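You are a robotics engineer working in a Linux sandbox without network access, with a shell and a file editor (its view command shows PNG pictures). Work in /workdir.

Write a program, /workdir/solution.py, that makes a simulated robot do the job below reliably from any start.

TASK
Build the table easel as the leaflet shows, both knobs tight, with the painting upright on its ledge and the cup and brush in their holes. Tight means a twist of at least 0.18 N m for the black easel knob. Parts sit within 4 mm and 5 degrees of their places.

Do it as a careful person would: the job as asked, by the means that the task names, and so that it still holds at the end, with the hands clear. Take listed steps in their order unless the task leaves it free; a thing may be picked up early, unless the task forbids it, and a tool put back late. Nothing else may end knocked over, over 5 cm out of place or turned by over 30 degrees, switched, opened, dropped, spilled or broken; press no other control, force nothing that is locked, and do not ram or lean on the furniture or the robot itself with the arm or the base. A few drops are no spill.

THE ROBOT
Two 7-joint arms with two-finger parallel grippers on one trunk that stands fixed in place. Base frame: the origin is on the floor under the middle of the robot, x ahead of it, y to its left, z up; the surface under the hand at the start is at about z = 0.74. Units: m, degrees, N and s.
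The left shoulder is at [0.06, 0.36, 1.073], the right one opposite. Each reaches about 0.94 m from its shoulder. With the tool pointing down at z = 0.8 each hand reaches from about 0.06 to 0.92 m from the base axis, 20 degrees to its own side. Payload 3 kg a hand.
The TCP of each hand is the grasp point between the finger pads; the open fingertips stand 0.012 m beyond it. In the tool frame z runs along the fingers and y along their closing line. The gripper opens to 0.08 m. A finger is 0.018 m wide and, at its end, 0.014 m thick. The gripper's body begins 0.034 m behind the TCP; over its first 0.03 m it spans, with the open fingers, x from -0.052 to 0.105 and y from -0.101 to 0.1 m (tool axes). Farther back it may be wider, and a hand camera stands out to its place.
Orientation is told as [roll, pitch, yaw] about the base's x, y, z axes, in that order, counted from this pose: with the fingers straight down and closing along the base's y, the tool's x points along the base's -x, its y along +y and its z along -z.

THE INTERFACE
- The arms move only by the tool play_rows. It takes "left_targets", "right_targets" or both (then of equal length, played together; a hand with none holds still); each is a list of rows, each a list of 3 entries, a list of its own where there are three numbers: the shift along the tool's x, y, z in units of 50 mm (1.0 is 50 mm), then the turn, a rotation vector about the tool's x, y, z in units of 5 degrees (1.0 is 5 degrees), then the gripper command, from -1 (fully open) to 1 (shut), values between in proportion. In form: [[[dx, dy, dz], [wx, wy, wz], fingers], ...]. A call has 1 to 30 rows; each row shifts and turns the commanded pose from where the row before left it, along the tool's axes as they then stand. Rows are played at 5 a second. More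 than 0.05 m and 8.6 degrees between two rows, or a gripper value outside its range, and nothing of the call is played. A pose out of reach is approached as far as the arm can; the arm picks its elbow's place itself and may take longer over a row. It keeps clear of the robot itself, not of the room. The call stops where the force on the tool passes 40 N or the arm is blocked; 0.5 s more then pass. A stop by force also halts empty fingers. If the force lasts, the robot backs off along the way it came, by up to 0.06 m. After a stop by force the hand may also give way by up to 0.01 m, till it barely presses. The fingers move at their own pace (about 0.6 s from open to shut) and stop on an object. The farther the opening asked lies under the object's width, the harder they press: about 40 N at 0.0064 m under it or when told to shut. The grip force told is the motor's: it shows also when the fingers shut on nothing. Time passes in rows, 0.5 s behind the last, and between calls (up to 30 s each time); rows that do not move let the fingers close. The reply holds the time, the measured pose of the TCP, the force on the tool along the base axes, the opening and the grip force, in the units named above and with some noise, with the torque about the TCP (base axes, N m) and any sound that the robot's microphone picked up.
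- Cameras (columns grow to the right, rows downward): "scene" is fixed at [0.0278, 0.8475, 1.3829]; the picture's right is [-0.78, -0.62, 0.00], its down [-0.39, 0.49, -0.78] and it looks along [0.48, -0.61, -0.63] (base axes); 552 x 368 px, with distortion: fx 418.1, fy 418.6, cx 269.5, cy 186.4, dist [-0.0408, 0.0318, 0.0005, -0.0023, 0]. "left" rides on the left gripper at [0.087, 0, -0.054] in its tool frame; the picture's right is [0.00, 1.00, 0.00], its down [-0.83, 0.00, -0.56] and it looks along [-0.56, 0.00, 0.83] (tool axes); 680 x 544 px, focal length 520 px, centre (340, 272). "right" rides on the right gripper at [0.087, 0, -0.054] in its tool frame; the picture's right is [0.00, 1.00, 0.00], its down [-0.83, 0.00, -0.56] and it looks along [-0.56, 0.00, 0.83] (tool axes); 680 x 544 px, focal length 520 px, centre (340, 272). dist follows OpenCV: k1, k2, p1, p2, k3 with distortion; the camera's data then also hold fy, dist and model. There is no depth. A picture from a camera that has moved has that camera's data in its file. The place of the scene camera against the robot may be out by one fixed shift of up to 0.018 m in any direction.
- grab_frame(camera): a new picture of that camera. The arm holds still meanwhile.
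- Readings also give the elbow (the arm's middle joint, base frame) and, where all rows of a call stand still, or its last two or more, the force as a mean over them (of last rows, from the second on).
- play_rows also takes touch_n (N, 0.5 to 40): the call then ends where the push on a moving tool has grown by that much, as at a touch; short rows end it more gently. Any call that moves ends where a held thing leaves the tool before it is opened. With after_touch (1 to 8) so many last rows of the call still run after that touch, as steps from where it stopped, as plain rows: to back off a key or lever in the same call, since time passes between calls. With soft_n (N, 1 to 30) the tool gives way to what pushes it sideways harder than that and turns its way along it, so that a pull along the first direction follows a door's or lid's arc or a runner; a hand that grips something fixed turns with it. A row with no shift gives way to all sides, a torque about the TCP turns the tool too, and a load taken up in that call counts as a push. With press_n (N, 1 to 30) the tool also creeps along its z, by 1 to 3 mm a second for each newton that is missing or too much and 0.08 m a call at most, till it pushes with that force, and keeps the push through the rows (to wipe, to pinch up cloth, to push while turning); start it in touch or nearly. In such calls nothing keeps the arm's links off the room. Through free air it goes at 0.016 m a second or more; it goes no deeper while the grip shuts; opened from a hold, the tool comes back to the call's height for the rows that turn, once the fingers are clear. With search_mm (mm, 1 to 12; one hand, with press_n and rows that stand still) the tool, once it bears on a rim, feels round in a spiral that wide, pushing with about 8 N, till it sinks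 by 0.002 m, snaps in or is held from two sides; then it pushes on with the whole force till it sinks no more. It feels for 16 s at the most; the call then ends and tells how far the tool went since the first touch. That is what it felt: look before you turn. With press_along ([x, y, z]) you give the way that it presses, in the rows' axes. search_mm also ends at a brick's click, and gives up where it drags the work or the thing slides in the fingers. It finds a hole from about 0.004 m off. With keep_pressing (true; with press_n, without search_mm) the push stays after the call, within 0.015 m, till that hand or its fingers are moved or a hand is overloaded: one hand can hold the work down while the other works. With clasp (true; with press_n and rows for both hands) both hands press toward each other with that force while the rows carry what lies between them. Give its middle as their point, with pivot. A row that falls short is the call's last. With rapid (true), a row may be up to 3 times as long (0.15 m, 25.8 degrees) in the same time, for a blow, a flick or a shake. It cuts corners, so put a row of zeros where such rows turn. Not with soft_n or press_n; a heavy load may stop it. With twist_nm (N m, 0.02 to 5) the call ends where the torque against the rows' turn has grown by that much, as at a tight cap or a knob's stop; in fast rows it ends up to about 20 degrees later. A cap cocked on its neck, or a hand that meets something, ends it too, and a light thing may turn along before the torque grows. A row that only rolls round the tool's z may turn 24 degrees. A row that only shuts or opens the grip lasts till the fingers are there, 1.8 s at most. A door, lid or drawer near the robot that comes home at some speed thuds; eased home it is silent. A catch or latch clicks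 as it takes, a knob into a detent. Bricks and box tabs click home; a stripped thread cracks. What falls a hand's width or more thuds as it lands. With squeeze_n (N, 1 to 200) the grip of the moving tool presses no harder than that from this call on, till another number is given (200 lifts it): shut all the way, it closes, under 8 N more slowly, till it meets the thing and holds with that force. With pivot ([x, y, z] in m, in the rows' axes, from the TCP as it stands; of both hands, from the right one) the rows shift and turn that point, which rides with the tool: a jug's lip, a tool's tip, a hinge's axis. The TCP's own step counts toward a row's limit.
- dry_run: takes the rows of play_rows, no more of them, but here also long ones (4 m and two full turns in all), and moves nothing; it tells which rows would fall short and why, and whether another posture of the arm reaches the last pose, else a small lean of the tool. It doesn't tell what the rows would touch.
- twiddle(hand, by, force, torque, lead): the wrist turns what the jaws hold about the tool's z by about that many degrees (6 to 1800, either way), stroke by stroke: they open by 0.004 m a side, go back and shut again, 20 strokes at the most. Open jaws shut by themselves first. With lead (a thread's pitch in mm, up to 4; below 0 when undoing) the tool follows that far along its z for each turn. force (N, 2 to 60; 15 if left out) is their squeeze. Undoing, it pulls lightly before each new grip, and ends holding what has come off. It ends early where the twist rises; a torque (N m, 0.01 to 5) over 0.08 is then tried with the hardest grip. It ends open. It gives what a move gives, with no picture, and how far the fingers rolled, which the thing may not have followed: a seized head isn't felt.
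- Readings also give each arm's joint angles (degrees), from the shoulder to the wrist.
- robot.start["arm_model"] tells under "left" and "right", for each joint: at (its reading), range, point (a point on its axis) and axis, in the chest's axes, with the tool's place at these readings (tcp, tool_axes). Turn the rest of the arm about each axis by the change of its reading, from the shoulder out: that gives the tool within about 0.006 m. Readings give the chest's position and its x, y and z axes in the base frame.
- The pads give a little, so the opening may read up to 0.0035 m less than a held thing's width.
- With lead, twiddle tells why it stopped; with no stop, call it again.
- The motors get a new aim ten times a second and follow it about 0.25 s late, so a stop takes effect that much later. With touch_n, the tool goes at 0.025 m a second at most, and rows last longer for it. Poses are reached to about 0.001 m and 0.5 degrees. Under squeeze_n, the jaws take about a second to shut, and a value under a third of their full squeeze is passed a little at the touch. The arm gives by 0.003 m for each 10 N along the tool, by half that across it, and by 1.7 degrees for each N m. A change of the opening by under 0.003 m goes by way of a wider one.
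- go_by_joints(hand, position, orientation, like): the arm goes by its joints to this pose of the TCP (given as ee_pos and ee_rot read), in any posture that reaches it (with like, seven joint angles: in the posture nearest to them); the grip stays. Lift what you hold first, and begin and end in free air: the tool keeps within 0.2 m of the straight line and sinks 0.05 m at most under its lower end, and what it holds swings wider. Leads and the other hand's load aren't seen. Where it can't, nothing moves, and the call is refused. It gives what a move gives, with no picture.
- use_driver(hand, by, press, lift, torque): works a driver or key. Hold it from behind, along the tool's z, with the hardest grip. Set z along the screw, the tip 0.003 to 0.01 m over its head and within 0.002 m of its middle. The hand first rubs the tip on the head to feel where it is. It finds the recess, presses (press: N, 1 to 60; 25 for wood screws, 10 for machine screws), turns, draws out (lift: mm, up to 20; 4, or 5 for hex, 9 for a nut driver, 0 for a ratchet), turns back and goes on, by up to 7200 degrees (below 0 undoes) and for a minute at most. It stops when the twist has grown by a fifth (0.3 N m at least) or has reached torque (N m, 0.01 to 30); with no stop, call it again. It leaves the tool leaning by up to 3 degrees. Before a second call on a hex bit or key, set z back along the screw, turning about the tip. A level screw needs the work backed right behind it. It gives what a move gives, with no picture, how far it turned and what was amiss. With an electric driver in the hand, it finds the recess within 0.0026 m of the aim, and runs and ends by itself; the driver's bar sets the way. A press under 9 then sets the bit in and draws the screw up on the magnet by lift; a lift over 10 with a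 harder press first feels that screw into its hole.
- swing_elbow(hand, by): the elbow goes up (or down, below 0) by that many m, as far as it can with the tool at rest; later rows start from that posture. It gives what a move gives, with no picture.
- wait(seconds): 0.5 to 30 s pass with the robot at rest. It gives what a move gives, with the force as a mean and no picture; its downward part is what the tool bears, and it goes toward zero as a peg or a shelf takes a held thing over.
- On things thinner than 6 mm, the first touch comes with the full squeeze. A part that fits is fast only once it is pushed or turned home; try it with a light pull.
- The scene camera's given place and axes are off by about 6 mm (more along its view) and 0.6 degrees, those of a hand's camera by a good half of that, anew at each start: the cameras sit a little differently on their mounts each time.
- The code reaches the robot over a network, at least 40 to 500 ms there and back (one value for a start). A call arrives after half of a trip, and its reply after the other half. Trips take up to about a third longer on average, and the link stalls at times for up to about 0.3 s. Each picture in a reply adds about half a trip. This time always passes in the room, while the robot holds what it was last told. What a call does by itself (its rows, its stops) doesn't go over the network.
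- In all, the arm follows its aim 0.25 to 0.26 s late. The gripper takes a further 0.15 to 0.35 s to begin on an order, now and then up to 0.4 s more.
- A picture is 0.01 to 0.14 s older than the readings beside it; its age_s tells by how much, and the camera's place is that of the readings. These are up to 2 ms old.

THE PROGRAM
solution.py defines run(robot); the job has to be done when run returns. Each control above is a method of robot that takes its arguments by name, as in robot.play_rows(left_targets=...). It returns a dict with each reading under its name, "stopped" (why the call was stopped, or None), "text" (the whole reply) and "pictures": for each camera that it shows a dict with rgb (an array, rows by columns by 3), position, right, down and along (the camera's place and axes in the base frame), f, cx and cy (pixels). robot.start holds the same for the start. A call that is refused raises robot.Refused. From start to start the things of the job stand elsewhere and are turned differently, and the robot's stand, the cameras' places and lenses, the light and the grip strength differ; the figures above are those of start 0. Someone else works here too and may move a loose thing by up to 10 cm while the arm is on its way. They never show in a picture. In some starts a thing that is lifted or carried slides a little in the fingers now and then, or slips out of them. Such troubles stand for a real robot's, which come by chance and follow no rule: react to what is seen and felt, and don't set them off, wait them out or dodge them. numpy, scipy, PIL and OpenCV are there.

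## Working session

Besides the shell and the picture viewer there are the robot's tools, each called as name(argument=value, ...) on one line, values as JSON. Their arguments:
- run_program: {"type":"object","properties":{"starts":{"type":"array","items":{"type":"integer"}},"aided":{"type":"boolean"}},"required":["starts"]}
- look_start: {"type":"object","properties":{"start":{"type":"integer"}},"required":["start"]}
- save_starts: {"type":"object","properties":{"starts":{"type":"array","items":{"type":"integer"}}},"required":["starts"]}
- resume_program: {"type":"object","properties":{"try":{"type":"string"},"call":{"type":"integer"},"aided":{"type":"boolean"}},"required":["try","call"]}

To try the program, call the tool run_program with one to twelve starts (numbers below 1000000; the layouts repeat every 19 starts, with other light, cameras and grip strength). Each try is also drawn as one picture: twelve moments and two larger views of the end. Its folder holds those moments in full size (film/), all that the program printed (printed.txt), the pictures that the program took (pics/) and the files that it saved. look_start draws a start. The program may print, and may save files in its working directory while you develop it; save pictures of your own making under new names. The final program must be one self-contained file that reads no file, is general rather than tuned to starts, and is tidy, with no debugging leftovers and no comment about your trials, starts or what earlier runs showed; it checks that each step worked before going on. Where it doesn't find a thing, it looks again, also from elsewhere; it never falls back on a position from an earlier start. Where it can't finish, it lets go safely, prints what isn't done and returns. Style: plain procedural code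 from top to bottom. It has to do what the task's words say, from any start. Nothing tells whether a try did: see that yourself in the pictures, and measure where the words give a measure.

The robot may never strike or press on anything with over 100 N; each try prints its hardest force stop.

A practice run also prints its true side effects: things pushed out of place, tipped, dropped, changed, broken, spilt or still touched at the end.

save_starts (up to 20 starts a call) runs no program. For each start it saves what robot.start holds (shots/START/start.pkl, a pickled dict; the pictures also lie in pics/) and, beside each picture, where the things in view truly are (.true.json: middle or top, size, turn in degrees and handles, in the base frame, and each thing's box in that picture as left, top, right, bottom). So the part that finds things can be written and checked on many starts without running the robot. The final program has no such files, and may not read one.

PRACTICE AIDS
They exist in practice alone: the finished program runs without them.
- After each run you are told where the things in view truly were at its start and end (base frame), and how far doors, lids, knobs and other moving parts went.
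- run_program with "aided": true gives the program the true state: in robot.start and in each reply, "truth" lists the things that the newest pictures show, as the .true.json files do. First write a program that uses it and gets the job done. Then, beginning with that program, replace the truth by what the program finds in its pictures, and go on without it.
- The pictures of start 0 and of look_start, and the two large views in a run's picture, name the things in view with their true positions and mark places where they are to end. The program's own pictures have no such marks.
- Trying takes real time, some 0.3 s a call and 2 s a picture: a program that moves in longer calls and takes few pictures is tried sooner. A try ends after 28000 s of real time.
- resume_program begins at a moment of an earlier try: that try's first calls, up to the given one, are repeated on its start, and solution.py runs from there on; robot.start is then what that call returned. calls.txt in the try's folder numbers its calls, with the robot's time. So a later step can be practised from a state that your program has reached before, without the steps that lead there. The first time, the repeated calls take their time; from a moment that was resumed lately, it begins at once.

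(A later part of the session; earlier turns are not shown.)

```bash
cd /workdir; cat src/60_plan.py
```

```text
# ---------------------------------------------------------------- choosing how to hold a part

def grips(points, width, tilts, closing=Y, approach=-Z, cost=0.0):
    """Ways to hold a part: tool poses in its frame, tilted about the closing line, with the camera on either side."""
    found = []
    for point, tilt, side in itertools.product(points, tilts, (1, -1)):
        along = turn(closing, tilt) @ approach
        axes = np.column_stack([np.cross(side * closing, along), side * closing, along])
        found.append({"tool": frame_mm(*point, axes), "width": width * MM, "cost": cost})
    return found


def both_ways(*tilts):
    return sorted({sign * tilt for tilt in tilts for sign in (1, -1)})


GRIPS = {
    "upright": [grip for closing, width in ((Y, 24), (X, 20)) for sign in (1, -1) for z, tilts in ((178, (35, 42, 50, 60)), (105, (90,)))
                for out in (0, 4, 8) for grip in grips([z * Z + sign * out * np.cross(closing, Z)], width, sign * np.array(tilts), closing, cost=out / 16)]
    + grips([(0, 0, 190)], 24, [0]) + grips([(0, 0, 190)], 20, [0], X),
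    "brace": grips([(0, 14, 24), (0, 20, 19), (0, 26, 17)], 10, both_ways(0, 10, 20, 27, 34, 41, 48, 55, 62), X)
    + grips([(0, 33, 17)], 10, [-24, -29, -34], X, cost=0.2) + grips([(0, 40, 16.5)], 10, [-17, -21, -25], X, cost=0.6)
    + grips([(0, 46, 16)], 10, [-11, -15], X, cost=1.5),
    "peg": [grip for tilt, x, z in ((0, 8.7, -12), (10, 9.6, -14.2), (20, 10, -16.6), (28, 9.9, -18.7), (36, 9.5, -20.8), (45, 8.9, -23.1))
            for grip in grips([(x, 0, z)], 14, [tilt], approach=-X, cost=tilt / 60)],
    "ledge": grips([(0, -43, 26.5)], 6, [0], cost=1.5) + grips([(x, -12.5, 18) for x in both_ways(0, 6, 12, 18)], 67, both_ways(0, 15, 25, 32)),
    "slat": grips([(x, 0, z) for x in both_ways(0, 5, 10, 15) for z in (33, 39)], 6, both_ways(0, 12, 20, 26, 32))
    + [grip for sign in (1, -1) for grip in grips([(sign * x, 0, 36) for x in (50, 57, 64, 71)], 6, sign * np.array([13, 20, 28, 36]), cost=1.0)],
    "rail": grips([(x, 0, 15) for x in both_ways(0, 20)], 28, both_ways(0, 15)) + grips([(0, 0, 18)], 28, [0], cost=1.0)
    + [grip for sign in (1, -1) for grip in grips([(sign * x, 0, 15.5) for x in (15, 40, 62)], 28, sign * np.array([15, 30, 45]), cost=0.6)],
    "knob": grips([(0, 0, 15)], 27, [0]) + grips([(0, 0, 18)], 27, [0], cost=0.7) + grips([(0, 0, 17)], 27, both_ways(15, 25, 35, 42, 50, 57), cost=1.0),
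    "painting": grips([(0, 0, 152), (0, 0, 153.5)], 4, [0]) + grips([(0, 0, 154)], 4, both_ways(15), cost=0.3) + grips([(0, 0, 155)], 4, both_ways(28), cost=0.6),
    "brush": grips([(0, 0, 124)], 8, both_ways(0, 12)) + grips([(0, 0, 100)], 8, both_ways(45, 55), cost=0.5),
    "cup": grips([(0, 0, z) for z in (27, 32)], 40, both_ways(0, 10, 20, 30, 40)),
}
RELAY_COST = 2.0
SPINS = {"slat": 2, "rail": 2, "peg": 48, "knob": 24, "brush": 24, "cup": 24}


def usable_grips(kind):
    """The grips at which the part itself leaves the palm free."""
    skin = SHAPES[kind]["skin"]
    return [grip for grip in GRIPS[kind] if min(depth_in(piece, apply(inverse(grip["tool"]), skin)).min() for piece in PALM) > 3 * MM]


def tilt_cost(poses):
    tilt = np.degrees(np.arccos(np.clip(-poses[..., 2, 2], -1, 1)))
    return np.where(tilt < 80, (tilt / 50) ** 2, np.inf)


def room_cost(room):
    return np.where(room > 0.5 * MM, 3 * (1 - np.minimum(room, 0.012) / 0.012) ** 2, np.inf)


def spins_of(kind, pose):
    """The poses that are the same for a symmetric part."""
    count = SPINS.get(kind, 1)
    return np.array([pose @ frame(rotation=turn(Z, 360 * k / count)) for k in range(count)])


def stations(kind, pose, choices, bodies, out, gapes, length=0.04, drop=0.0):
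    """For each hand and grip, the cheapest way to hold a part that is at a pose and to leave along out.

    Gives rows of (cost, tool pose, opening, height above the pose at which the hand has to stop).
    """
    spins = spins_of(kind, pose)
    levels = np.r_[np.arange(0, drop + MM, 0.006), np.arange(drop + 0.02, length + 0.021, 0.03)]
    stops = np.count_nonzero(levels < drop + MM)
    best = {hand: [(np.inf, None, 0, 0)] * len(choices) for hand in HANDS}
    owners, tools, costs = [], [], []
    for index, grip in enumerate(choices):
        poses = spins @ grip["tool"]
        poses = poses[np.isfinite(tilt_cost(poses))]
        if len(poses):
            path = np.repeat(poses[:, None], len(levels), 1)
            path[..., :3, 3] += levels[:, None] * out
            flat = path.reshape(-1, 4, 4)
            widths = [min(grip["width"] + gape, 0.08) for gape in gapes]
            palm = room_cost(palm_room(flat, bodies))
            cost = np.array([palm + room_cost(4 * finger_room(flat, width, bodies, 0.003)) + 0.4 * k for k, width in enumerate(widths)])
            cost = np.maximum.accumulate(cost.reshape(len(widths), len(poses), -1)[..., ::-1], axis=2)[..., ::-1][..., :stops]
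            cost = cost + tilt_cost(poses)[:, None] + 60 * levels[:stops] + (levels[:stops] > 0)
            for k in np.nonzero(np.isfinite(cost.min((0, 2))))[0]:
                gape, stop = np.unravel_index(cost[:, k].argmin(), cost[:, k].shape)
                owners.append((index, poses[k], widths[gape], levels[stop]))
                tools.append([path[k, stop], *[shifted(path[k, -1], rise * Z) for rise in (0, 0.09)]])
                costs.append(cost[gape, k, stop])
    for hand in HANDS if owners else ():
        total = costs + room_cost(arm_room(hand, np.vstack(tools), bodies, spine_parked(other(hand))).reshape(-1, 3).min(1))
        for cost, (index, *how) in zip(total, owners):
            if cost < best[hand][index][0]:
                best[hand][index] = (cost, *how)
    return best


def levelled(pose):
    """A part's attitude with its most nearly vertical axis set straight."""
    axis = pose[:3, np.abs(pose[2, :3]).argmax()]
    return align(axis * np.sign(axis[2]), Z) @ pose[:3, :3]


def set_level(name, pose):
    middle = SHAPES[kind_of(name)]["middle"]
    return frame(apply(pose, middle), levelled(pose)) @ frame(-middle)


def ground_heights(name, aside):
    """A map of the heights on which a part could rest; endless where it may not. Aside means well away from the base."""
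    heights = np.where(state["top"] > 0, state["table"], np.inf)
    base = state["poses"]["base"]
    for kind, pose in parts_now([name]):
        for piece in SHAPES[kind]["solids"]:
            corners = apply(pose, piece["corners"])
            covered = outline_mask(to_cells(corners), heights.shape) > 0
            heights[covered] = np.maximum(heights[covered], corners[:, 2].max() if kind == "base" or "tray" in kind else np.inf)
    for x, y, radius in HOLES:
        heights[outline_mask(to_cells(apply(base, np.column_stack([circle(radius, 12) + (x, y), np.zeros(12)]) * MM)), heights.shape) > 0] -= 0.01
    if aside:
        heights[outline_mask(to_cells(apply(base, box(-215, 215, -185, 185, 0, 1)["corners"])), heights.shape) > 0] = np.inf
    return heights


def resting_spots(name, attitude, aside=False):
    """Poses in which a part can be set down for a new grip: on the base, on a tray or on the table."""
    model = SHAPES[kind_of(name)]
    foot = frame(-attitude @ model["middle"] * (1, 1, 0) - (model["corners"] @ attitude[2]).min() * Z, attitude)
    axes = pivot_of(kind_of(name), foot)[:3, :3]
    skin = apply(foot, model["skin"]) @ axes
    sole = skin[skin[:, 2] < 0.5 * MM]
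    half = np.maximum(np.abs(sole[:, :2]).max(0), 3 * MM)
    span = [np.linspace(-reach, reach, int(reach / 0.002) + 2) for reach in np.abs(skin[:, :2]).max(0) + 0.008]
    patch = np.array(list(itertools.product(*span, [0])))
    quarters = [(patch[:, :2] * signs > 0.4 * half).all(1) & (np.abs(patch[:, :2]) <= half + 2 * MM).all(1)
                for signs in itertools.product((-1, 1), repeat=2)]
    grid = np.array([(x, y, 0) for x in np.arange(0.32, 0.78, 0.02) for y in np.arange(-0.35, 0.65, 0.02)])
    heights, bodies = ground_heights(name, aside), bodies_of(parts_now([name]))
    yaws = [0] if SPINS.get(kind_of(name), 1) > 2 and abs(attitude[2, 2]) > 0.9 else range(0, 360, 30)
    levels = []
    for yaw in yaws:
        cells = np.round(to_cells(grid[:, None] + patch @ (turn(Z, yaw) @ axes).T)).astype(int)
        under = heights[cells[..., 1], cells[..., 0]]
        touching = under >= under.max(1, keepdims=True) - 0.5 * MM
        steady = np.all([touching[:, quarter].any(1) for quarter in quarters], axis=0) if half[0] > 0.09 else touching.all(1)
        levels.append(np.where(steady, under.max(1), np.inf))
    levels = np.array(levels).T
    merit = distances(bodies, grid + (state["table"] + 0.13) * Z, 0.12) + 0.04 * np.isfinite(levels).mean(1)
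    merit -= 0.2 * np.linalg.norm(grid[:, :2] - (0.45, state["poses"]["base"][1, 3] - 0.05), axis=1)
    chosen, spots = [], []
    for index in np.argsort(-merit):
        if len(spots) < 60 and np.isfinite(levels[index]).any() and all(np.linalg.norm(grid[index] - grid[k]) > 0.07 for k in chosen):
            chosen.append(index)
            spots += [frame(grid[index] + level * Z, turn(Z, yaw)) @ foot for yaw, level in zip(yaws, levels[index]) if np.isfinite(level)]
    return spots


def end_stations(goal, choices, base=None, parts=None):
    """The stations at a part's place, as things stand or with the base at another pose among other parts."""
    if base is None:
        base, parts = state["poses"]["base"], parts_now([name for name, _ in state["held"].values()])
    place = PLACES[goal]
    return stations(kind_of(goal), base @ place["pose"], choices, bodies_of(parts), -base[:3, :3] @ place["way"], [0.012, 0.007],
                    place["entry"] + 0.02 * (kind_of(goal) == "ledge"), place["drop"])


def grip_now(hand):
    return {"tool": inverse(state["held"][hand][1]), "width": state["bite"][hand] + 0.5 * MM, "cost": 0.0}


def costs_of(found):
    return np.array([[row[0] for row in found[hand]] for hand in HANDS])


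def relays(name, attitude, choices, starts, end_costs, breadth, aside=False):
    """Ways to set a part down in an attitude, for a new grip, as options of plan."""
    kind, bodies, extra = kind_of(name), bodies_of(parts_now([name])), np.array([grip["cost"] for grip in choices])
    start_costs = costs_of(starts) + extra
    standing = tilt_cost(spins_of(kind, frame(rotation=attitude))[:, None] @ np.array([grip["tool"] for grip in choices])).min(0)
    picks = [[k for costs in both + standing for k in np.argsort(costs)[:breadth] if np.isfinite(costs[k])] for both in (start_costs, end_costs)]
    some, options = sorted(set(picks[0] + picks[1])), []
    for spot in resting_spots(name, attitude, aside) if picks[0] else []:
        middle = stations(kind, spot, [choices[k] for k in some], bodies, Z, [0.024])
        there = costs_of(middle)
        onward = min((there + end_costs[:, some]).min(), (there.min(0) + end_costs[:, some].min(0)).min() + 3 * RELAY_COST,
                     25 - 5 * attitude[2, 2] - np.isfinite(there).mean())
        total = start_costs[:, some] + there
        side, k = np.unravel_index(total.argmin(), total.shape)
        hand = HANDS[side]
        options.append((RELAY_COST + total.min() + onward, name, hand, choices[some[k]], starts[hand][some[k]], middle[hand][k], spot))
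        if options[-1][0] < RELAY_COST + start_costs.min() + end_costs.min() + 1.5:
            break
    return options


def start_stations(name, choices, pose=None, parts=None):
    pose, parts = state["poses"][name] if pose is None else pose, parts or parts_now([name])
    return stations(kind_of(name), pose, choices, bodies_of(parts), Z, [0.024, 0.012])


def plan_aside(names):
    """Like plan, for a part that is only to be laid out of the way."""
    name, choices = names[0], usable_grips(kind_of(names[0]))
    options = relays(name, levelled(state["poses"][name]), choices, start_stations(name, choices), np.zeros((2, len(choices))), 8, True)
    return min(options + [(np.inf, name, HANDS[0], None, None, None, None)], key=lambda option: option[0])


def plan(names, goal):
    """Chooses which of the parts to take, with which hand and grip, and whether to set it down on the way.

    Gives the cost, the part, the hand, the grip, the stations at both ends, and the spot to set it down or None.
    """
    kind, choices = kind_of(goal), usable_grips(kind_of(goal))
    ends = end_stations(goal, choices)
    end_costs = costs_of(ends) + [grip["cost"] if kind != "knob" or grip["tool"][2, 2] < -0.99 else np.inf for grip in choices]
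    starts = {name: start_stations(name, choices) for name in names}
    DBG["ends"], DBG["starts"], DBG["choices"] = ends, starts, choices  #DBG
    options = []
    for name in names:
        total = costs_of(starts[name]) + end_costs
        side, k = np.unravel_index(total.argmin(), total.shape)
        options.append((total.min(), name, HANDS[side], choices[k], starts[name][HANDS[side]][k], ends[HANDS[side]][k], None))
    if not any(np.isfinite(costs_of(found)).any() for found in starts.values()):
        starts = {name: start_stations(name, choices, set_level(name, state["poses"][name])) for name in names}
    name = min(names, key=lambda name: costs_of(starts[name]).min())
    attitudes = [levelled(state["poses"][name])] * 2 + [lying["rotation"] for lying in RESTS[kind][:1]] + FALLEN[kind]
    for round_number, attitude in enumerate(attitudes if kind not in ("brush", "painting") else []):
        fair = 8 if round_number else RELAY_COST + 0.5 + end_costs.min() + costs_of(starts[name]).min()
        if np.isfinite(end_costs).any() and min(option[0] for option in options) > fair:
            options += relays(name, attitude, choices, starts[name], end_costs, 20 if round_number else 5)
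    return min(options, key=lambda option: option[0])



def small_things():
    return [name for name in state["poses"] if kind_of(name) in ("knob", "cup") and name not in state["missing"]]


def built_before(kind, base):
    """The easel on a base, as it stands when the first part of a kind is due."""
    due = itertools.takewhile(lambda goal: kind_of(goal) != kind, PLACES)
    return [("base", base)] + [(kind_of(goal), base @ PLACES[goal]["pose"]) for goal in due]


def crowded(name):
    """Whether the growing easel would make a part much harder to reach than it is now."""
    kind = kind_of(name)
    choices, easel = usable_grips(kind), built_before(kind, state["poses"]["base"])
    left = [part for part in parts_now([name]) if part[0] not in dict(easel)]
    later = costs_of(start_stations(name, choices, parts=left + easel)).min()
    return later > 2.4 and later > costs_of(start_stations(name, choices)).min() + 1


def awkwardness(base):
    """How awkward the steps close to the table, the braces and the pegs, would be with the base at a pose."""
    parts, total = parts_now(["base"] + small_things()) + built_before("brace", base), 0.0
    for goal in list(PLACES)[2:6]:
        choices = usable_grips(kind_of(goal))
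        cost = (costs_of(end_stations(goal, choices, base, parts)) + [grip["cost"] for grip in choices]).min()
        total += np.clip(cost - 2.5, 0, 10)
        print("%.1f" % cost, end=" ") if DBG.get("verbose") else 0  #DBG
    return total


def pushes():
    """Straight pushes through the base's middle with both fingers on one edge.

    Gives the hand, its pose at the edge, the shift, and the small things that have to make way.
    """
    base, bodies = state["poses"]["base"], bodies_of(parts_now(["base"] + small_things()))
    skin, inland = apply(base, SHAPES["base"]["skin"]), cv2.erode(state["top"], np.ones((9, 9), np.uint8))
    near = np.minimum(distances(bodies, skin, 0.01, False) - MM, 0.007)
    for (side, half), skew in itertools.product(zip((0, 90, 180, 270), (0.118, 0.088) * 2), (0, 10, -10, 19, -19)):
        way, length = base[:3, :3] @ turn(Z, side + skew) @ X, 0.0
        while length < 0.084:
            cells = np.round(to_cells(apply(shifted(base, length * way), SHAPES["base"]["corners"] * 0.8))).astype(int)
            if (distances(bodies, skin + (length + 0.005) * way, 0.01, False) < near).any() or not inland[cells[:, 1], cells[:, 0]].all():
                break
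            length += 0.005
        edge = base[:3, 3] - way * (half + 0.009) / np.cos(np.radians(skew)) + 0.026 * Z
        for reach in sorted({min(length, 0.03), min(length, 0.045), min(length, 0.065), length}) if length > 0.014 else ():
            options = []
            for hand, spin in itertools.product(HANDS, (0, 180)):
                start = posed(edge, yaw_of(base[:3, 0]) + side + spin)
                poses = np.array([shifted(start, way * along + Z * rise) for along in (-0.008, reach / 2, reach) for rise in (0, 0.06)])
                room = np.min([finger_room(poses, 0.08, bodies) + 4 * MM, palm_room(poses, bodies), arm_room(hand, poses, bodies, spine_parked(other(hand)))])
                options.append((room, hand, start))
            room, hand, start = max(options, key=lambda option: option[0])
            swept = np.vstack([points + share * reach * way for points in (skin, apply(shifted(start, -0.008 * way), finger_points(0.08))) for share in (0, 0.5, 1)])
            if room > 6 * MM:
                yield hand, start, reach * way, [name for name in small_things() if distances(bodies_of(parts_named([name])), swept, 0.01, False).min() < 5 * MM]


def best_push():
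    """The push that makes the most room round the base for the least effort, or None if none is needed."""
    base, tall = state["poses"]["base"], bodies_of(parts_now(["base"]))
    behind = apply(base, np.array([(x, 130, 130) for x in (-150, 150)]) * MM)
    effort = lambda push: 20 * max(0, np.linalg.norm(push[2]) - 0.045) + 0.7 * len(push[3])
    least, best = awkwardness(base) - 1.2, None
    options = pushes() if least > 0 else []
    for push in sorted(options, key=lambda push: effort(push) - 30 * distances(tall, behind + push[2], 0.1).sum())[:25]:
        cost = effort(push) + (awkwardness(shifted(base, push[2])) if effort(push) < least else 0)
        if cost < least:
            least, best = cost - 0.3, push
    return best
```

```bash
cd /workdir; cat src/70_see.py src/90_run.py
```

```text
# ---------------------------------------------------------------- measuring close up

SURVEY = {"left": [(0.42, 0.20), (0.70, 0.22), (0.68, 0.55), (0.42, 0.58)], "right": [(0.42, -0.05), (0.70, -0.05), (0.70, -0.36), (0.42, -0.38)]}
FIXTURES = ["base", "small_tray", "long_tray", "leaflet"]
FOUND = 0.4


def easel_names():
    return [name for name in state["poses"] if name == "base" or name in PLACES]


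def parts_named(names):
    return [(kind_of(name), state["poses"][name]) for name in names]


def information(view, parts, others, pivot):
    """How sharply a view would tell the six small moves of some parts about a pivot."""
    points, tangents = visible_edges(view, parts, others)
    _, _, gain, weight = edge_courses(view, points, tangents)
    rates = twist_rates(points, gain, pivot)
    return rates.T @ (rates * weight[:, None]) * min(1.0, 100 / max(weight.sum(), 1)) ** 0.5 / 4


def viewpoints(hand, target, ranges, tilts):
    """Clear tool poses from which a hand's camera looks at a point, as (cost, pose), one for each place of the camera."""
    places = list(itertools.product(ranges, range(0, 360, 24), tilts))
    poses = np.array([eye_pose(hand, target, *place, roll) for place in places for roll in (0, 50, -50, 110, -110, 180)])
    fixed, skin = bodies_of(parts_now()), np.vstack([PALM_SKIN[::4], finger_points(opening(hand))[::5]])
    room = np.min([distances(fixed, carried(poses, skin), 0.04).min(1) - 0.01, arm_room(hand, poses, fixed, spine_now(other(hand)), 0.03),
                   distances(arm_bodies(other(hand)), carried(poses, skin), 0.08, False).min(1) - 0.05], axis=0)
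    cost = np.where(room > 0.012, tilt_cost(poses) + 30 * (0.03 - room), np.inf).reshape(len(places), -1)
    return [(row.min(), poses[6 * k + row.argmin()]) for k, row in enumerate(cost) if np.isfinite(row.min())]


def survey_point(hand, spots, told_by, known, rates, enough, most):
    """Takes pictures from the most telling of the spots, until the doubt about what rates measure is small enough."""
    mate = arm_bodies(other(hand))
    spots = [(cost, spot, told_by(blank_view(hand, spot, opening(hand), mate))) for cost, spot in spots]
    doubt = lambda told: np.sqrt(np.einsum("ij,jk,ik->i", rates, np.linalg.inv(told), rates).max())
    views, fewest = [], max(0, len(spots) - 12)
    while len(spots) > fewest and len(views) < most and (not views or doubt(known) > enough):
        effort = [1 + 0.12 * cost + 0.4 * gap(spot, tool(hand))[0] + gap(spot, tool(hand))[1] / 800 for cost, spot, _ in spots]
        volume = [np.linalg.det(known + told) ** -0.1 * doubt(known + told) ** 0.5 for _, _, told in spots]
        _, spot, told = spots.pop(np.argmin(np.multiply(effort, volume)))
        if go(hand, spot):
            views.append(look(hand))
            known = known + told
            print("    view", views[-1]["id"], len(spots), "doubt %.2f" % (doubt(known) / MM))  #DBG
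    if not views:
        raise RuntimeError(f"the {hand} hand finds no place to look from")
    return views


def corner_rates(corners, pivot, way):
    """How points move across a way with the six small moves about a pivot; along the way counts for less."""
    return np.vstack([twist_rates(corners, np.tile(axis * (1 - 0.6 * abs(axis @ way)), (len(corners), 1)), pivot) for axis in align(Z, -way).T])


def look_at(hand, name):
    """Takes close pictures of a lying part and refines its pose; tells how well it matched."""
    kind, pose = kind_of(name), state["poses"][name]
    pivot, others, spread = pivot_of(kind, pose), parts_now([name]), spread_of([3, 3, 2], 3)
    size = np.ptp(SHAPES[kind]["corners"], axis=0).max()
    spots = viewpoints(hand, pivot[:3, 3], (0.2 + 0.4 * size, 0.38), (20, 40))
    views = survey_point(hand, spots, lambda view: information(view, [(kind, pose)], others, pivot), np.diag(spread ** -2),
                         corner_rates(apply(pose, SHAPES[kind]["corners"]), pivot, -Z), 0.0, 2)
    state["poses"][name], quality = refined(kind, pose, views, spread, others)
    print("    look_at", name, "%.2f" % quality, p6(inverse(pivot) @ state["poses"][name] @ inverse(pose) @ pivot))  #DBG
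    note_fit(views)  #DBG
    expect(name, quality > 0.55)


def expect(name, seen):
    if not seen:
        state["missing"].add(name)
        raise RuntimeError(f"the {kind_of(name)} is not where it was")


def overview():
    """Pictures of the whole table from above."""
    views = []
    for hand, side in zip(HANDS, (1, -1)):
        park(other(hand))
        for x, y in SURVEY[hand]:
            if go(hand, eye_pose(hand, np.array([x, y, state["table"]]), 0.58, yaw_of((x - 0.06, y - side * 0.36)) - side * 160, 0)):
                views.append(look(hand))
    return views


def views_round(point):
    """Pictures of a spot on the table from three sides."""
    hand = "left" if point[1] > 0.1 else "right"
    hand = other(hand) if hand in state["held"] else hand
    park(other(hand))
    spots, views = viewpoints(hand, np.array([*point[:2], state["table"]]), (0.45,), (22,)), []
    while spots and len(views) < 3:
        eyes = [(spot @ state["bracket"][hand])[:3, 3] for _, spot in spots]
        apart = [min([0.25] + [np.linalg.norm(eye - view["given"][:3, 3]) for view in views]) for eye in eyes]
        _, spot = spots.pop(np.argmax(np.array(apart) - [0.03 * cost for cost, _ in spots]))
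        if go(hand, spot):
            views.append(look(hand))
    return views


def find(name):
    """Looks for a thing that has fallen or been moved: round its last place, then all over the table."""
    last = state["poses"][name]
    for wide in (False, True):
        views = overview() if wide else views_round(apply(last, SHAPES[kind_of(name)]["middle"]))
        pose, value = search(name, views, fallen=True) if views else (None, 0)
        print("    find", name, "%.2f" % value, None if pose is None else p6(pose), tz(kind_of(name)))  #DBG
        if value > FOUND:
            for part in easel_names() if name == "base" else [name]:
                state["poses"][part] = pose @ inverse(last) @ state["poses"][part]
            state["missing"].remove(name)
            note_fit(views)  #DBG
            return
    if name in FIXTURES:
        raise RuntimeError(f"the {kind_of(name)} is not to be found")


def lead_points(goal):
    """The corners of a part that go in first, in its own frame."""
    corners = SHAPES[kind_of(goal)]["corners"]
    ahead = corners @ PLACES[goal]["pose"][:3, :3].T @ PLACES[goal]["way"]
    return corners[ahead > ahead.max() - 3 * MM]


def easel_views(hand, name, goal, pose, enough):
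    """Pictures that show a part against the easel; each camera's place is set right by the easel."""
    part, easel, rest = [(kind_of(name), pose)], parts_named(set(easel_names()) - {name}), parts_now(easel_names() + [name])
    lead, way = apply(pose, lead_points(goal)), state["poses"]["base"][:3, :3] @ PLACES[goal]["way"]
    pivot = frame(lead.mean(0))

    def told_by(view):
        of_part = information(view, part, easel + rest, pivot)
        of_easel = information(view, easel, part + rest, pivot) + np.diag(spread_of(1.5, 0.4) ** -2)
        return of_part - of_part @ np.linalg.solve(of_part + of_easel, of_part)

    spots = viewpoints(hand, pivot[:3, 3], (0.24, 0.32, 0.43), (30, 48, 62, 74))
    views = survey_point(hand, spots, told_by, np.diag(spread_of(3, 2) ** -2), corner_rates(lead, pivot, way), enough, 3)
    anchor(views, pivot, name)
    return views


def anchor(views, pivot, name):
    """Follows the easel if it has been shifted, then sets each view's camera right by it."""
    names = [known for known in easel_names() if known != name]
    rest, middle = parts_now(names), frame(apply(state["poses"]["base"], SHAPES["base"]["middle"]))
    move, quality, _ = fit(parts_named(names), views, middle, spread_of([3, 3, 0.01], [0.01, 0.01, 1.5]), rest)
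    print("    easel %.2f" % quality) if quality < 0.55 else 0  #DBG
    expect("base", quality > 0.4)
    state["poses"].update({known: move @ state["poses"][known] for known in names})
    for view in views:
        slip, share, _ = fit(parts_named(names), [view], pivot, spread_of(1.5, 0.4), rest)
        view["given"] = inverse(slip) @ view["given"]
        print("    anchor", view["id"], "%.2f %.2f" % (quality, share), p6(inverse(middle) @ move @ middle)[[0, 1, 5]], p6(inverse(pivot) @ slip @ pivot))  #DBG


def refit(name, views, spread):
    """Refines the pose of a part of the easel; tells how well it matched."""
    pose = state["poses"][name]
    move, quality, _ = fit([(kind_of(name), pose)], views, pose, spread, parts_now([name]))
    state["poses"][name] = move @ pose
    print("    refit", name, "%.2f" % quality, p6(inverse(state["poses"]["base"] @ PLACES[name]["pose"]) @ move @ pose))  #DBG
    return quality


def measure_load(hand, goal):
    """Measures with the other hand's camera how the part sits in this one, and how its guides stand."""
    name, grip = state["held"][hand]
    pose = tool(hand) @ grip
    views = easel_views(other(hand), name, goal, pose, 0.3 * MM)
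    for guide in PLACES[goal]["on"]:
        refit(guide, views, spread_of([0.4, 0.4, 0.01], [0.6, 0.6, 1.5]))
    best = 0.0
    for tip, sink in itertools.product((0, 7, -7, 14, -14, 22, -22), (0, 8 * MM)):
        slide = shifted(tool(hand) @ frame(rotation=turn(Y, tip)), -sink * Z) @ inverse(tool(hand))
        move, quality, doubt = fit([(kind_of(name), slide @ pose)], views, tool(hand), spread_of([3, 1.5, 3], [1, 3, 1.5]), parts_now([name]))
        if quality > best:
            best, state["held"][hand] = quality, (name, inverse(tool(hand)) @ move @ slide @ pose)
        print("    slide", tip, sink, "%.2f" % quality) if best <= 0.7 or tip or sink else 0  #DBG
        if best > 0.7:
            break
    move, quality = load_pose(hand) @ inverse(pose), best  #DBG
    print("    load", name, "%.2f" % quality, p6(inverse(tool(hand)) @ move @ tool(hand)), np.r_[doubt[:3] / MM, np.degrees(doubt[3:])])  #DBG
    note_fit(views)  #DBG


def measure_knob(hand, goal):
    """Finds the stud from two sides, and the knob above it, with the camera of the hand that holds the knob."""
    name, grip = state["held"][hand]
    views, guide = [look(hand)], PLACES[goal]["on"][0]
    about = frame(load_pose(hand)[:3, 3])
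    turned = [about @ frame(rotation=turn(Z, angle)) @ inverse(about) @ state["aim"][hand] for angle in (80, -80)]
    travel(hand, min(turned, key=lambda pose: abs(wrist_roll(hand, pose)[1] - EASY_POSTURE[6])))
    views.append(look(hand))
    anchor(views, about, name)
    pose, others = state["poses"][guide], parts_now([guide])
    move, quality, _ = fit([("stud", pose)], views, pose, spread_of([0.01, 0.01, 0.3], [0.4, 0.4, 0.01]), others)
    state["poses"][guide] = move @ pose
    print("    stud", "%.2f" % quality, p6(inverse(state["poses"]["base"] @ PLACES[guide]["pose"]) @ move @ pose))  #DBG
    move, quality, doubt = fit([("knob", load_pose(hand))], views[1:], tool(hand), spread_of([2, 1.5, 1.5], [0.5, 2, 0.01]), parts_now([name]))
    state["held"][hand] = name, inverse(tool(hand)) @ move @ load_pose(hand)
    print("    load", name, "%.2f" % quality, p6(inverse(tool(hand)) @ move @ tool(hand)), np.r_[doubt[:3] / MM, np.degrees(doubt[3:])])  #DBG
    note_fit(views)  #DBG


# ---------------------------------------------------------------- the job

KIT = FIXTURES + ["ledge", "rail", "upright 1", "upright 2", "slat 1", "slat 2", "slat 3", "painting",
                  "brace 1", "brace 2", "peg 1", "peg 2", "brush", "cup", "knob 1", "knob 2"]


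def calibrate(views):
    """Fits the cameras' mounts, and the base, to pictures of the base."""
    for _ in range(2):
        base = state["poses"]["base"]
        base = state["poses"]["base"] = frame((*base[:2, 3], state["table"]), turn(Z, yaw_of(base[:3, 0])))
        move, _, _ = fit([("base", base)], views, pivot_of("base", base), spread_of([3, 3, 0.01], [0.01, 0.01, 1]),
                         parts_now(["base"]), calibrate=True, search=False)
        state["poses"]["base"] = move @ base
    print("    mounts", *[p6(state["mount"][hand]) for hand in HANDS], p6(state["poses"]["base"]))  #DBG


def survey():
    for hand in HANDS:
        nudge(hand, Z * (1.2 - tool(hand)[2, 3]), 0.045)
    views = overview()
    state["top"] = table_top(views)
    for name in KIT:
        boxed = kind_of(name) in ("slat", "painting", "brace", "peg", "brush")
        pose, value = search(name, views, apply(state["poses"]["small_tray"], SHAPES["small_tray"]["corners"]) if boxed else None)
        state["poses"][name] = frame((0.55, 0.1, state["table"])) if pose is None else pose
        print("   ", name, "%.2f" % value, p6(state["poses"][name])) if value < 0.5 else 0  #DBG
        if value < FOUND:
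            state["missing"].add(name)
            if name in FIXTURES:
                find(name)
        if name == "base":
            calibrate(views)
    for view in views:
        del view["shares"]
    for hand in HANDS[::-1]:
        park(other(hand))
        spots = viewpoints(hand, apply(state["poses"]["base"], SHAPES["base"]["middle"]), (0.3,), (15, 45))
        seen = [view["tool"] for view in views if view["hand"] == hand]
        while spots and len(seen) < 8:
            _, spot = spots.pop(np.argmax([min(gap(spot, pose)[1] for pose in seen) - 25 * cost for cost, spot in spots]))
            if go(hand, spot):
                seen.append(spot)
                views.append(look(hand))
    calibrate(views)
    for name in KIT[1:]:
        kind = kind_of(name)
        state["poses"][name], _ = refined(kind, state["poses"][name], views, spread_of(2, [*RESTS[kind][0]["loose"], 1.5]), parts_now([name]))
    print(*["%s %s" % (name, p6(pose)) for name, pose in state["poses"].items()], sep="\n", file=open("survey.txt", "w"))  #DBG


def take(names, planner):
    """Looks closely at the part that a planner chooses and picks it up; returns the hand, its next station and the spot to set it down."""
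    _, name, hand, *_ = planner(names)
    park(other(hand))
    look_at(hand, name)
    cost, name, hand, grip, start, end, spot = planner([name])
    if not np.isfinite(cost):
        raise RuntimeError(f"no grip suits the {kind_of(name)}")
    print("  plan %.1f" % cost, name, hand, p6(grip["tool"]), "relay" if spot is not None else "", "drop %.0f" % (end[3] / MM))  #DBG
    park(other(hand))
    pick(hand, name, grip, start)
    return hand, end, spot


def clear_away(name):
    if np.isfinite(plan_aside([name])[0]):
        hand, station, spot = take([name], plan_aside)
        put_down(hand, spot, station)


def make_room():
    """Slides the base where things stand too close to work behind it, and lays aside the parts that the easel would shut in."""
    for _ in range(3):
        push = best_push()
        if push is None:
            break
        print("  push", push[0], push[2] / MM, push[3])  #DBG
        for name in push[3]:
            clear_away(name)
        push_base(*push[:3])
    for name in ["ledge", "rail"] + small_things():
        if name not in state["missing"] and crowded(name):
            clear_away(name)


def fetch(goal):
    """Takes up a part for a place, in a grip that suits the place; returns the hand and its station there."""
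    kind = kind_of(goal)
    for hand in list(state["held"]):
        station = end_stations(goal, [grip_now(hand)])[hand][0]
        if np.isfinite(station[0]):
            return hand, station
        set_aside(hand)
    for _ in range(4):
        names = [name for name in state["poses"] if kind_of(name) == kind and name not in PLACES and name not in state["missing"]]
        if not names:
            raise RuntimeError(f"no {kind} is to be found")
        hand, station, spot = take(names, lambda some: plan(some, goal))
        if spot is None:
            return hand, station
        put_down(hand, spot, station)
        checkpoint("relay " + goal)  #DBG
    raise RuntimeError(f"no grip takes the {kind} to its place")


def back_off():
    """After a mishap: opens the empty hands a little and takes both out of the way."""
    for hand in sorted(HANDS, key=lambda hand: hand in state["held"]):
        if hand not in state["held"]:
            set_grip(hand, min(0.08, opening(hand) + 0.01))
        if not go(hand, parked(hand)):
            nudge(hand, 0.05 * Z, 0.004, touch_n=8)
            park(hand)


def take_step(goal):
    """Puts one part in its place, and starts over after a mishap; tells whether it is done."""
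    for _ in range(5):
        try:
            for name in sorted(state["missing"]):
                if kind_of(name) in ("base", kind_of(goal)) or goal == "base":
                    find(name)
            if goal == "base":
                for hand in list(state["held"]):
                    set_aside(hand)
                make_room()
                checkpoint("done base")  #DBG
                return True
            if goal not in state["poses"]:
                hand, station = fetch(goal)
                (fit_knob if kind_of(goal) == "knob" else fit_part)(hand, goal, station)
                state["worker"] = hand
            check_seat(state["worker"], goal)
            checkpoint("done " + goal)  #DBG
            return True
        except (RuntimeError, state["robot"].Refused) as trouble:
            print(f"{goal}: {trouble}")
            checkpoint("trouble")  #DBG
            DBG["troubles"] = DBG.get("troubles", []) + [str(trouble)]  #DBG
            if DBG["troubles"][-3:] == [str(trouble)] * 3 or "no grip" in str(trouble) or "to be found" in str(trouble): return False  #DBG
            if "not go in" not in str(trouble) and "not catch" not in str(trouble):
                back_off()
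    return False


def run(robot):
    start_up(robot)
    steps = ["base", *PLACES]
    try:
        survey()
        checkpoint("survey")  #DBG
        steps[1:3] = sorted(steps[1:3], key=lambda goal: -(state["poses"]["base"] @ PLACES[goal]["pose"])[:2, 3] @ (1, 0.5))
        while steps and take_step(steps[0]):
            steps.pop(0)
        for hand in list(state["held"]):
            set_aside(hand)
        back_off()
    except (RuntimeError, robot.Refused) as trouble:
        print("Stopped:", trouble)
    print("Not done: " + ", ".join(steps) if steps else "The easel is built.")
```

```bash
cd /workdir; cat src/80_work.py
```

```text
# ---------------------------------------------------------------- handling the parts

def pick(hand, name, grip, station):
    """Grips a part and lifts it; where the fingertips have to go near to the ground, they feel for it first."""
    _, at, width, _ = station
    set_grip(hand, width)
    travel(hand, shifted(at, 0.04 * Z))
    settle(hand, shifted(at, 0.04 * Z), MM)
    pose, quality = refined(kind_of(name), state["poses"][name], [look(hand)], spread_of(1.5, 1.5), parts_now([name]))
    print("    last look %.2f" % quality, (apply(pose, SHAPES[kind_of(name)]["middle"]) - apply(state["poses"][name], SHAPES[kind_of(name)]["middle"])) / MM)  #DBG
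    expect(name, quality > 0.4)
    if nudge(hand, -0.034 * Z, 0.004, touch_n=5):
        nudge(hand, 0.05 * Z, 0.008)
        expect(name, False)
    depths = np.arange(0, 6, 0.25) * MM
    blocked = finger_room(np.array([shifted(at, -depth * Z) for depth in depths]), width, bodies_of(parts_now([name]))) < 0
    spare = depths[blocked.argmax()]
    if feel(hand, (at[2, 3] - tool(hand)[2, 3] - blocked.any() * (spare + 3 * MM)) * Z, 3):
        at = shifted(at, np.clip(tool(hand)[2, 3] + max(spare, MM) - at[2, 3], -3 * MM, 3 * MM) * Z)
    settle(hand, at, 0.8 * MM)
    set_grip(hand, 0)
    print("    pick", name, "width %.1f" % (opening(hand) / MM), p6(inverse(at) @ tool(hand)), "dz %.1f" % ((at - station[1])[2, 3] / MM), spare / MM)  #DBG
    if not -3.5 * MM < opening(hand) - grip["width"] < 2.5 * MM:
        set_grip(hand, width)
        nudge(hand, 0.05 * Z, 0.008)
        expect(name, False)
    state["bite"][hand] = opening(hand)
    held = inverse(tool(hand)) @ shifted(state["poses"].pop(name), (at - station[1])[:3, 3])
    held = held if gap(held, inverse(grip["tool"]))[1] < 8 else inverse(grip["tool"])
    state["held"][hand] = name, shifted(held, -Y * (held @ grip["tool"])[1, 3])
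    nudge(hand, 0.04 * Z, 0.008)


def release(hand, name, width, out):
    """Lets go of the part, which is known by this name from now on, and draws back."""
    state["poses"][name] = tool(hand) @ state["held"].pop(hand)[1]
    set_grip(hand, width)
    nudge(hand, out, 0.01)


def put_down(hand, spot, station):
    name, grip = state["held"][hand]
    at = nearest_spin(name, spot, station[1] @ grip) @ inverse(grip)
    travel(hand, shifted(at, 0.02 * Z))
    settle(hand, shifted(at, 0.02 * Z), MM)
    nudge(hand, -0.014 * Z, 0.004, touch_n=3) or feel(hand, -0.012 * Z, 2, 0.6 * MM)
    print("    put_down", name, p6(inverse(at) @ tool(hand)))  #DBG
    release(hand, name, station[2], 0.05 * Z)
    state["poses"][name] = set_level(name, state["poses"][name])
    state["poses"][name][2, 3] = spot[2, 3]


def set_aside(hand):
    """Lays the part in a hand down in a free spot."""
    name, grip = state["held"][hand][0], grip_now(hand)
    attitudes = [lying["rotation"] for lying in RESTS[kind_of(name)][:kind_of(name) not in ("brush", "painting")]] + FALLEN[kind_of(name)]
    for attitude in attitudes:
        options = [(stations(kind_of(name), spot, [grip], bodies_of(parts_now([name])), Z, [0.024])[hand][0], spot) for spot in resting_spots(name, attitude, True)]
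        station, spot = min(options, key=lambda option: option[0][0], default=((np.inf,), None))
        if np.isfinite(station[0]):
            return put_down(hand, spot, station)
    nudge(hand, (state["table"] - tool(hand)[2, 3]) * Z, 0.004, touch_n=3)
    release(hand, name, min(0.08, opening(hand) + 0.02), 0.05 * Z)
    state["missing"].add(name)


def push_base(hand, start, shift):
    """Slides the base with two open fingers, and looks where it has got to."""
    way = unit(shift)
    park(other(hand))
    set_grip(hand, 0.08)
    travel(hand, shifted(start, 0.04 * Z - 0.008 * way))
    settle(hand, shifted(start, 0.04 * Z - 0.008 * way), MM)
    landed = nudge(hand, -0.04 * Z, 0.004, touch_n=5)
    if not landed:
        nudge(hand, shift + 0.008 * way, 0.004, touch_n=15)
        status("pushed", hand)  #DBG
        shift = way * max(0, way @ (tool(hand) - start)[:3, 3])
        state["poses"].update({name: shifted(state["poses"][name], shift) for name in easel_names()})
        nudge(hand, -0.006 * way, 0.003)
    nudge(hand, 0.05 * Z, 0.01)
    expect("base", not landed)
    middle = apply(state["poses"]["base"], SHAPES["base"]["middle"])
    anchor(views_round(middle), frame(middle), None)


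def nearest_spin(name, pose, now):
    """Of the poses that are the same for a symmetric part, the one nearest to another."""
    count = SPINS.get(kind_of(name), 1)
    angle = yaw_of(pose[:3, :3].T @ now[:3, 0])
    return pose @ frame(rotation=turn(Z, angle if count > 2 else 180 * round(angle / 180) * (count - 1)))


def guide_moves(goal):
    """For each upright that guides a part, the move from its place on the base to where it stands."""
    return [state["poses"][guide] @ inverse(PLACES[guide]["pose"]) for guide in PLACES[goal]["on"]] or [state["poses"]["base"]]


def gate_of(goal):
    """The pose at which a part enters its place, as its guides stand, and the way in."""
    place, moves = PLACES[goal], guide_moves(goal)
    gate = shifted(place["pose"], -place["way"] * place["entry"])
    if len(moves) == 1:
        return moves[0] @ gate, moves[0][:3, :3] @ place["way"]
    ends = [apply(move @ gate, end) for move, end in zip(moves, ENDS)]
    return frame(np.mean(ends, axis=0), turn(Z, yaw_of(ends[1] - ends[0]))), -Z


def mouths_of(goal):
    """The poses from which a part enters. One that spans both uprights goes in aslant, one end after the other;
    the first end then draws its upright along."""
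    (gate, way), moves = gate_of(goal), guide_moves(goal)
    if len(moves) == 1:
        return [gate]
    aslant, nominal = gate @ frame(rotation=turn(Y, -2.4)), shifted(PLACES[goal]["pose"], PLACES[goal]["entry"] * Z)
    shifts = [apply(move @ nominal, end) - apply(aslant, end) for move, end in zip(moves, ENDS)]
    return [shifted(aslant, shift - (kind_of(goal) == "slat") * gate[:3, 0] * (gate[:3, 0] @ shift)) for shift in shifts]


def hold_at(hand, goal, pose, within=0.45 * MM):
    """Brings the part in a hand to a pose close by, minding most the end that goes in first."""
    grip = state["held"][hand][1]
    settle(hand, nearest_spin(goal, pose, load_pose(hand)) @ inverse(grip), within, apply(grip, lead_points(goal)))


def bring(hand, goal, station):
    """Carries the part to just before its place and measures how it sits in the hand."""
    grip, (gate, way) = state["held"][hand][1], gate_of(goal)
    gate = nearest_spin(goal, gate, station[1] @ grip) @ inverse(grip)
    travel(hand, shifted(gate, state["poses"]["base"][:3, :3] @ PLACES[goal]["hover"]))
    (measure_knob if kind_of(goal) == "knob" else measure_load)(hand, goal)
    park(other(hand))


KNOB_TWIST, PITCH, STROKE, KNOB_STROKES = 0.35, 1.2 * MM, 270, 7
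HOPS = np.array([(0, 0), (0, 0), (0.7, 0), (-0.7, 0), (0, 0.7), (0, -0.7)]) * MM


def depth_of(hand, goal):
    gate, way = gate_of(goal)
    return (load_pose(hand)[:3, 3] - gate[:3, 3]) @ way


def draw_together(hand, goal, mouth):
    """The ledge's weight spreads the uprights: the rail, on one stud, pushes them along until they resist.
    Returns the pose at which its other hole is then over the other stud."""
    along = state["poses"]["base"][:3, 0]
    hold_at(hand, goal, shifted(mouth, 2 * MM * Z), 0.8 * MM)
    feel(hand, 0.013 * along, 2)
    status("drawn", hand)  #DBG
    return shifted(mouth, along * ((load_pose(hand) - mouth)[:3, 3] @ along - 2.5 * MM))


def enter(hand, goal):
    """Feels the part into its place, with small hops where it lands on the rim; tells whether it went in."""
    way = gate_of(goal)[1]
    across = state["poses"]["base"][:3, :3] @ align(-Z, PLACES[goal]["way"])[:, :2]
    for end, mouth in enumerate(mouths_of(goal)):
        if end and kind_of(goal) == "rail":
            mouth = draw_together(hand, goal, mouth)
        for hop in HOPS:
            hold_at(hand, goal, shifted(mouth, across @ hop - way * 2 * MM))
            feel(hand, way * 7.5 * MM, 1.5)
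            status("hop %s" % (hop / MM), hand)  #DBG
            if (load_pose(hand) - mouth)[:3, 3] @ way > 3 * MM:
                break
            nudge(hand, -way * 2.5 * MM, 2 * MM)
        else:
            nudge(hand, -way * 0.012, 3 * MM)
            return False
    return True


def slide_home(hand, goal, short):
    """Slides the entered part on, to its place or to short of it; returns how far it still has to go."""
    gate, way = gate_of(goal)
    left = lambda: PLACES[goal]["entry"] - depth_of(hand, goal)
    if kind_of(goal) == "rail":
        gate = shifted(state["poses"]["base"] @ PLACES[goal]["pose"], -way * PLACES[goal]["entry"])
    if len(PLACES[goal]["on"]) == 2:
        hold_at(hand, goal, shifted(gate, way * depth_of(hand, goal)), 0.8 * MM)
    if left() > short + 5 * MM:
        nudge(hand, way * (left() - short - 4 * MM), 2.5 * MM, touch_n=4)
        if PLACES[goal]["entry"] > 0.03:
            hold_at(hand, goal, shifted(gate, way * depth_of(hand, goal)), 0.8 * MM)
        status("slide", hand)  #DBG
    feel(hand, way * (left() - short + 3 * MM * (short == 0)), 4)
    status("home", hand)  #DBG
    return left()


def weight_on(hand):
    return -call("wait", seconds=1.0)[hand + "_mean force"][2]


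def catch_thread(hand, goal):
    """Sets the knob on its stud; tells whether a light pull shows that the thread has caught."""
    gate, free = gate_of(goal)[0], weight_on(hand)
    for hop in HOPS[1:]:
        hold_at(hand, goal, shifted(gate, 2.3 * tool(hand)[:3, :2] @ hop + 3 * MM * Z), 0.6 * MM)
        feel(hand, -7 * MM * Z, 2)
        status("stud %s" % (hop / MM), hand)  #DBG
        nudge(hand, 3.5 * MM * Z, MM)
        if weight_on(hand) > free + 0.7:
            feel(hand, -5 * MM * Z, 3)
            return True
    nudge(hand, 0.008 * Z)
    return False


def rolled(hand, degrees):
    """Poses that roll the tool about its own axis."""
    count = int(abs(degrees) / 23) + 1
    return [state["aim"][hand] @ frame(rotation=turn(Z, degrees * (k + 1) / count)) for k in range(count)]


def run_down(hand):
    """Runs the caught knob down most of its thread, in long strokes with a light grip."""
    sense = np.sign(arm_chain(hand, joints(hand)[None])[1][0, 6] @ tool(hand)[:3, 2])
    for _ in range(KNOB_STROKES):
        back = rolled(hand, sense * (EASY_POSTURE[6] - joints(hand)[6]) - STROKE / 2)
        if set_grip(hand, 0.036, back + [shifted(back[-1], -PITCH * STROKE / 360 * Z)]) or set_grip(hand, 0.0245, rolled(hand, STROKE)):
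            raise RuntimeError("the hand was stopped while it turned the knob")
        status("stroke %s %s" % (joints(hand)[6], tz("knob")), hand)  #DBG
    set_grip(hand, 0.036, rolled(hand, -STROKE / 2))


def tighten(hand):
    """Turns the knob on until a new grip no longer moves it before the twist has risen; tells whether it is tight."""
    for _ in range(8):
        reply = call("twiddle", hand=hand, by=1800, lead=PITCH / MM, torque=KNOB_TWIST, force=40)
        state["aim"][hand] = tool(hand)
        status("twiddle %s %s" % (reply["fingers rolled"], reply["stopped"]), hand)  #DBG
        if "torque asked for" in (reply["stopped"] or "") and abs(reply["fingers rolled"]) < 20:
            return True
    return False


def fit_knob(hand, goal, station):
    bring(hand, goal, station)
    if not catch_thread(hand, goal):
        raise RuntimeError("the knob does not catch on its stud")
    centre = load_pose(hand)[:3, 3]
    release(hand, goal, 0.042, 0 * Z)
    settle(hand, posed(centre + 0.016 * Z, spin_and_lean(tool(hand))[0]), MM)
    checkpoint("caught")  #DBG
    run_down(hand)
    tight = tighten(hand)
    set_grip(hand, 0.045)
    nudge(hand, 0.03 * Z, 0.01)
    state["poses"][goal] = guide_moves(goal)[0] @ PLACES[goal]["pose"]
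    if not tight:
        raise RuntimeError("the knob does not get tight")


def fit_part(hand, goal, station):
    bring(hand, goal, station)
    if not enter(hand, goal):
        raise RuntimeError(f"the {kind_of(goal)} does not go in")
    slide_home(hand, goal, station[3])
    way = gate_of(goal)[1]
    release(hand, goal, station[2], -way * (PLACES[goal]["entry"] - station[3] + 0.012))
    state["poses"][goal] = shifted(state["poses"][goal], way * station[3]) @ PLACES[goal]["tips"]


def misfit(goal):
    """How far (m) and by what angle (degrees) a part is seen to be off its place."""
    pose, model = state["poses"][goal], SHAPES[kind_of(goal)]
    wanted = nearest_spin(goal, state["poses"]["base"] @ PLACES[goal]["pose"] @ PLACES[goal]["tips"], pose)
    return np.linalg.norm(apply(pose, model["middle"]) - apply(wanted, model["middle"])), gap(pose, wanted)[1]


def check_seat(hand, goal):
    """Looks whether a part sits in its place; if not, it counts as loose again."""
    views = easel_views(hand, goal, goal, state["poses"][goal], 0.8 * MM)
    quality = refit(goal, views, spread_of(1.5, 1.5))
    note_fit(views)  #DBG
    true_state(goal)  #DBG
    distance, angle = misfit(goal)
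    print("    seat %.1f mm %.1f deg" % (distance / MM, angle))  #DBG
    if quality < 0.45 or distance > 5 * MM or angle > 6:
        state["poses"][goal + " astray"] = state["poses"].pop(goal)
        expect(goal + " astray", quality > 0.7)
        raise RuntimeError(f"the {kind_of(goal)} does not sit in its place")
    state["poses"][goal][2, 3] = (state["poses"]["base"] @ PLACES[goal]["pose"])[2, 3]
```

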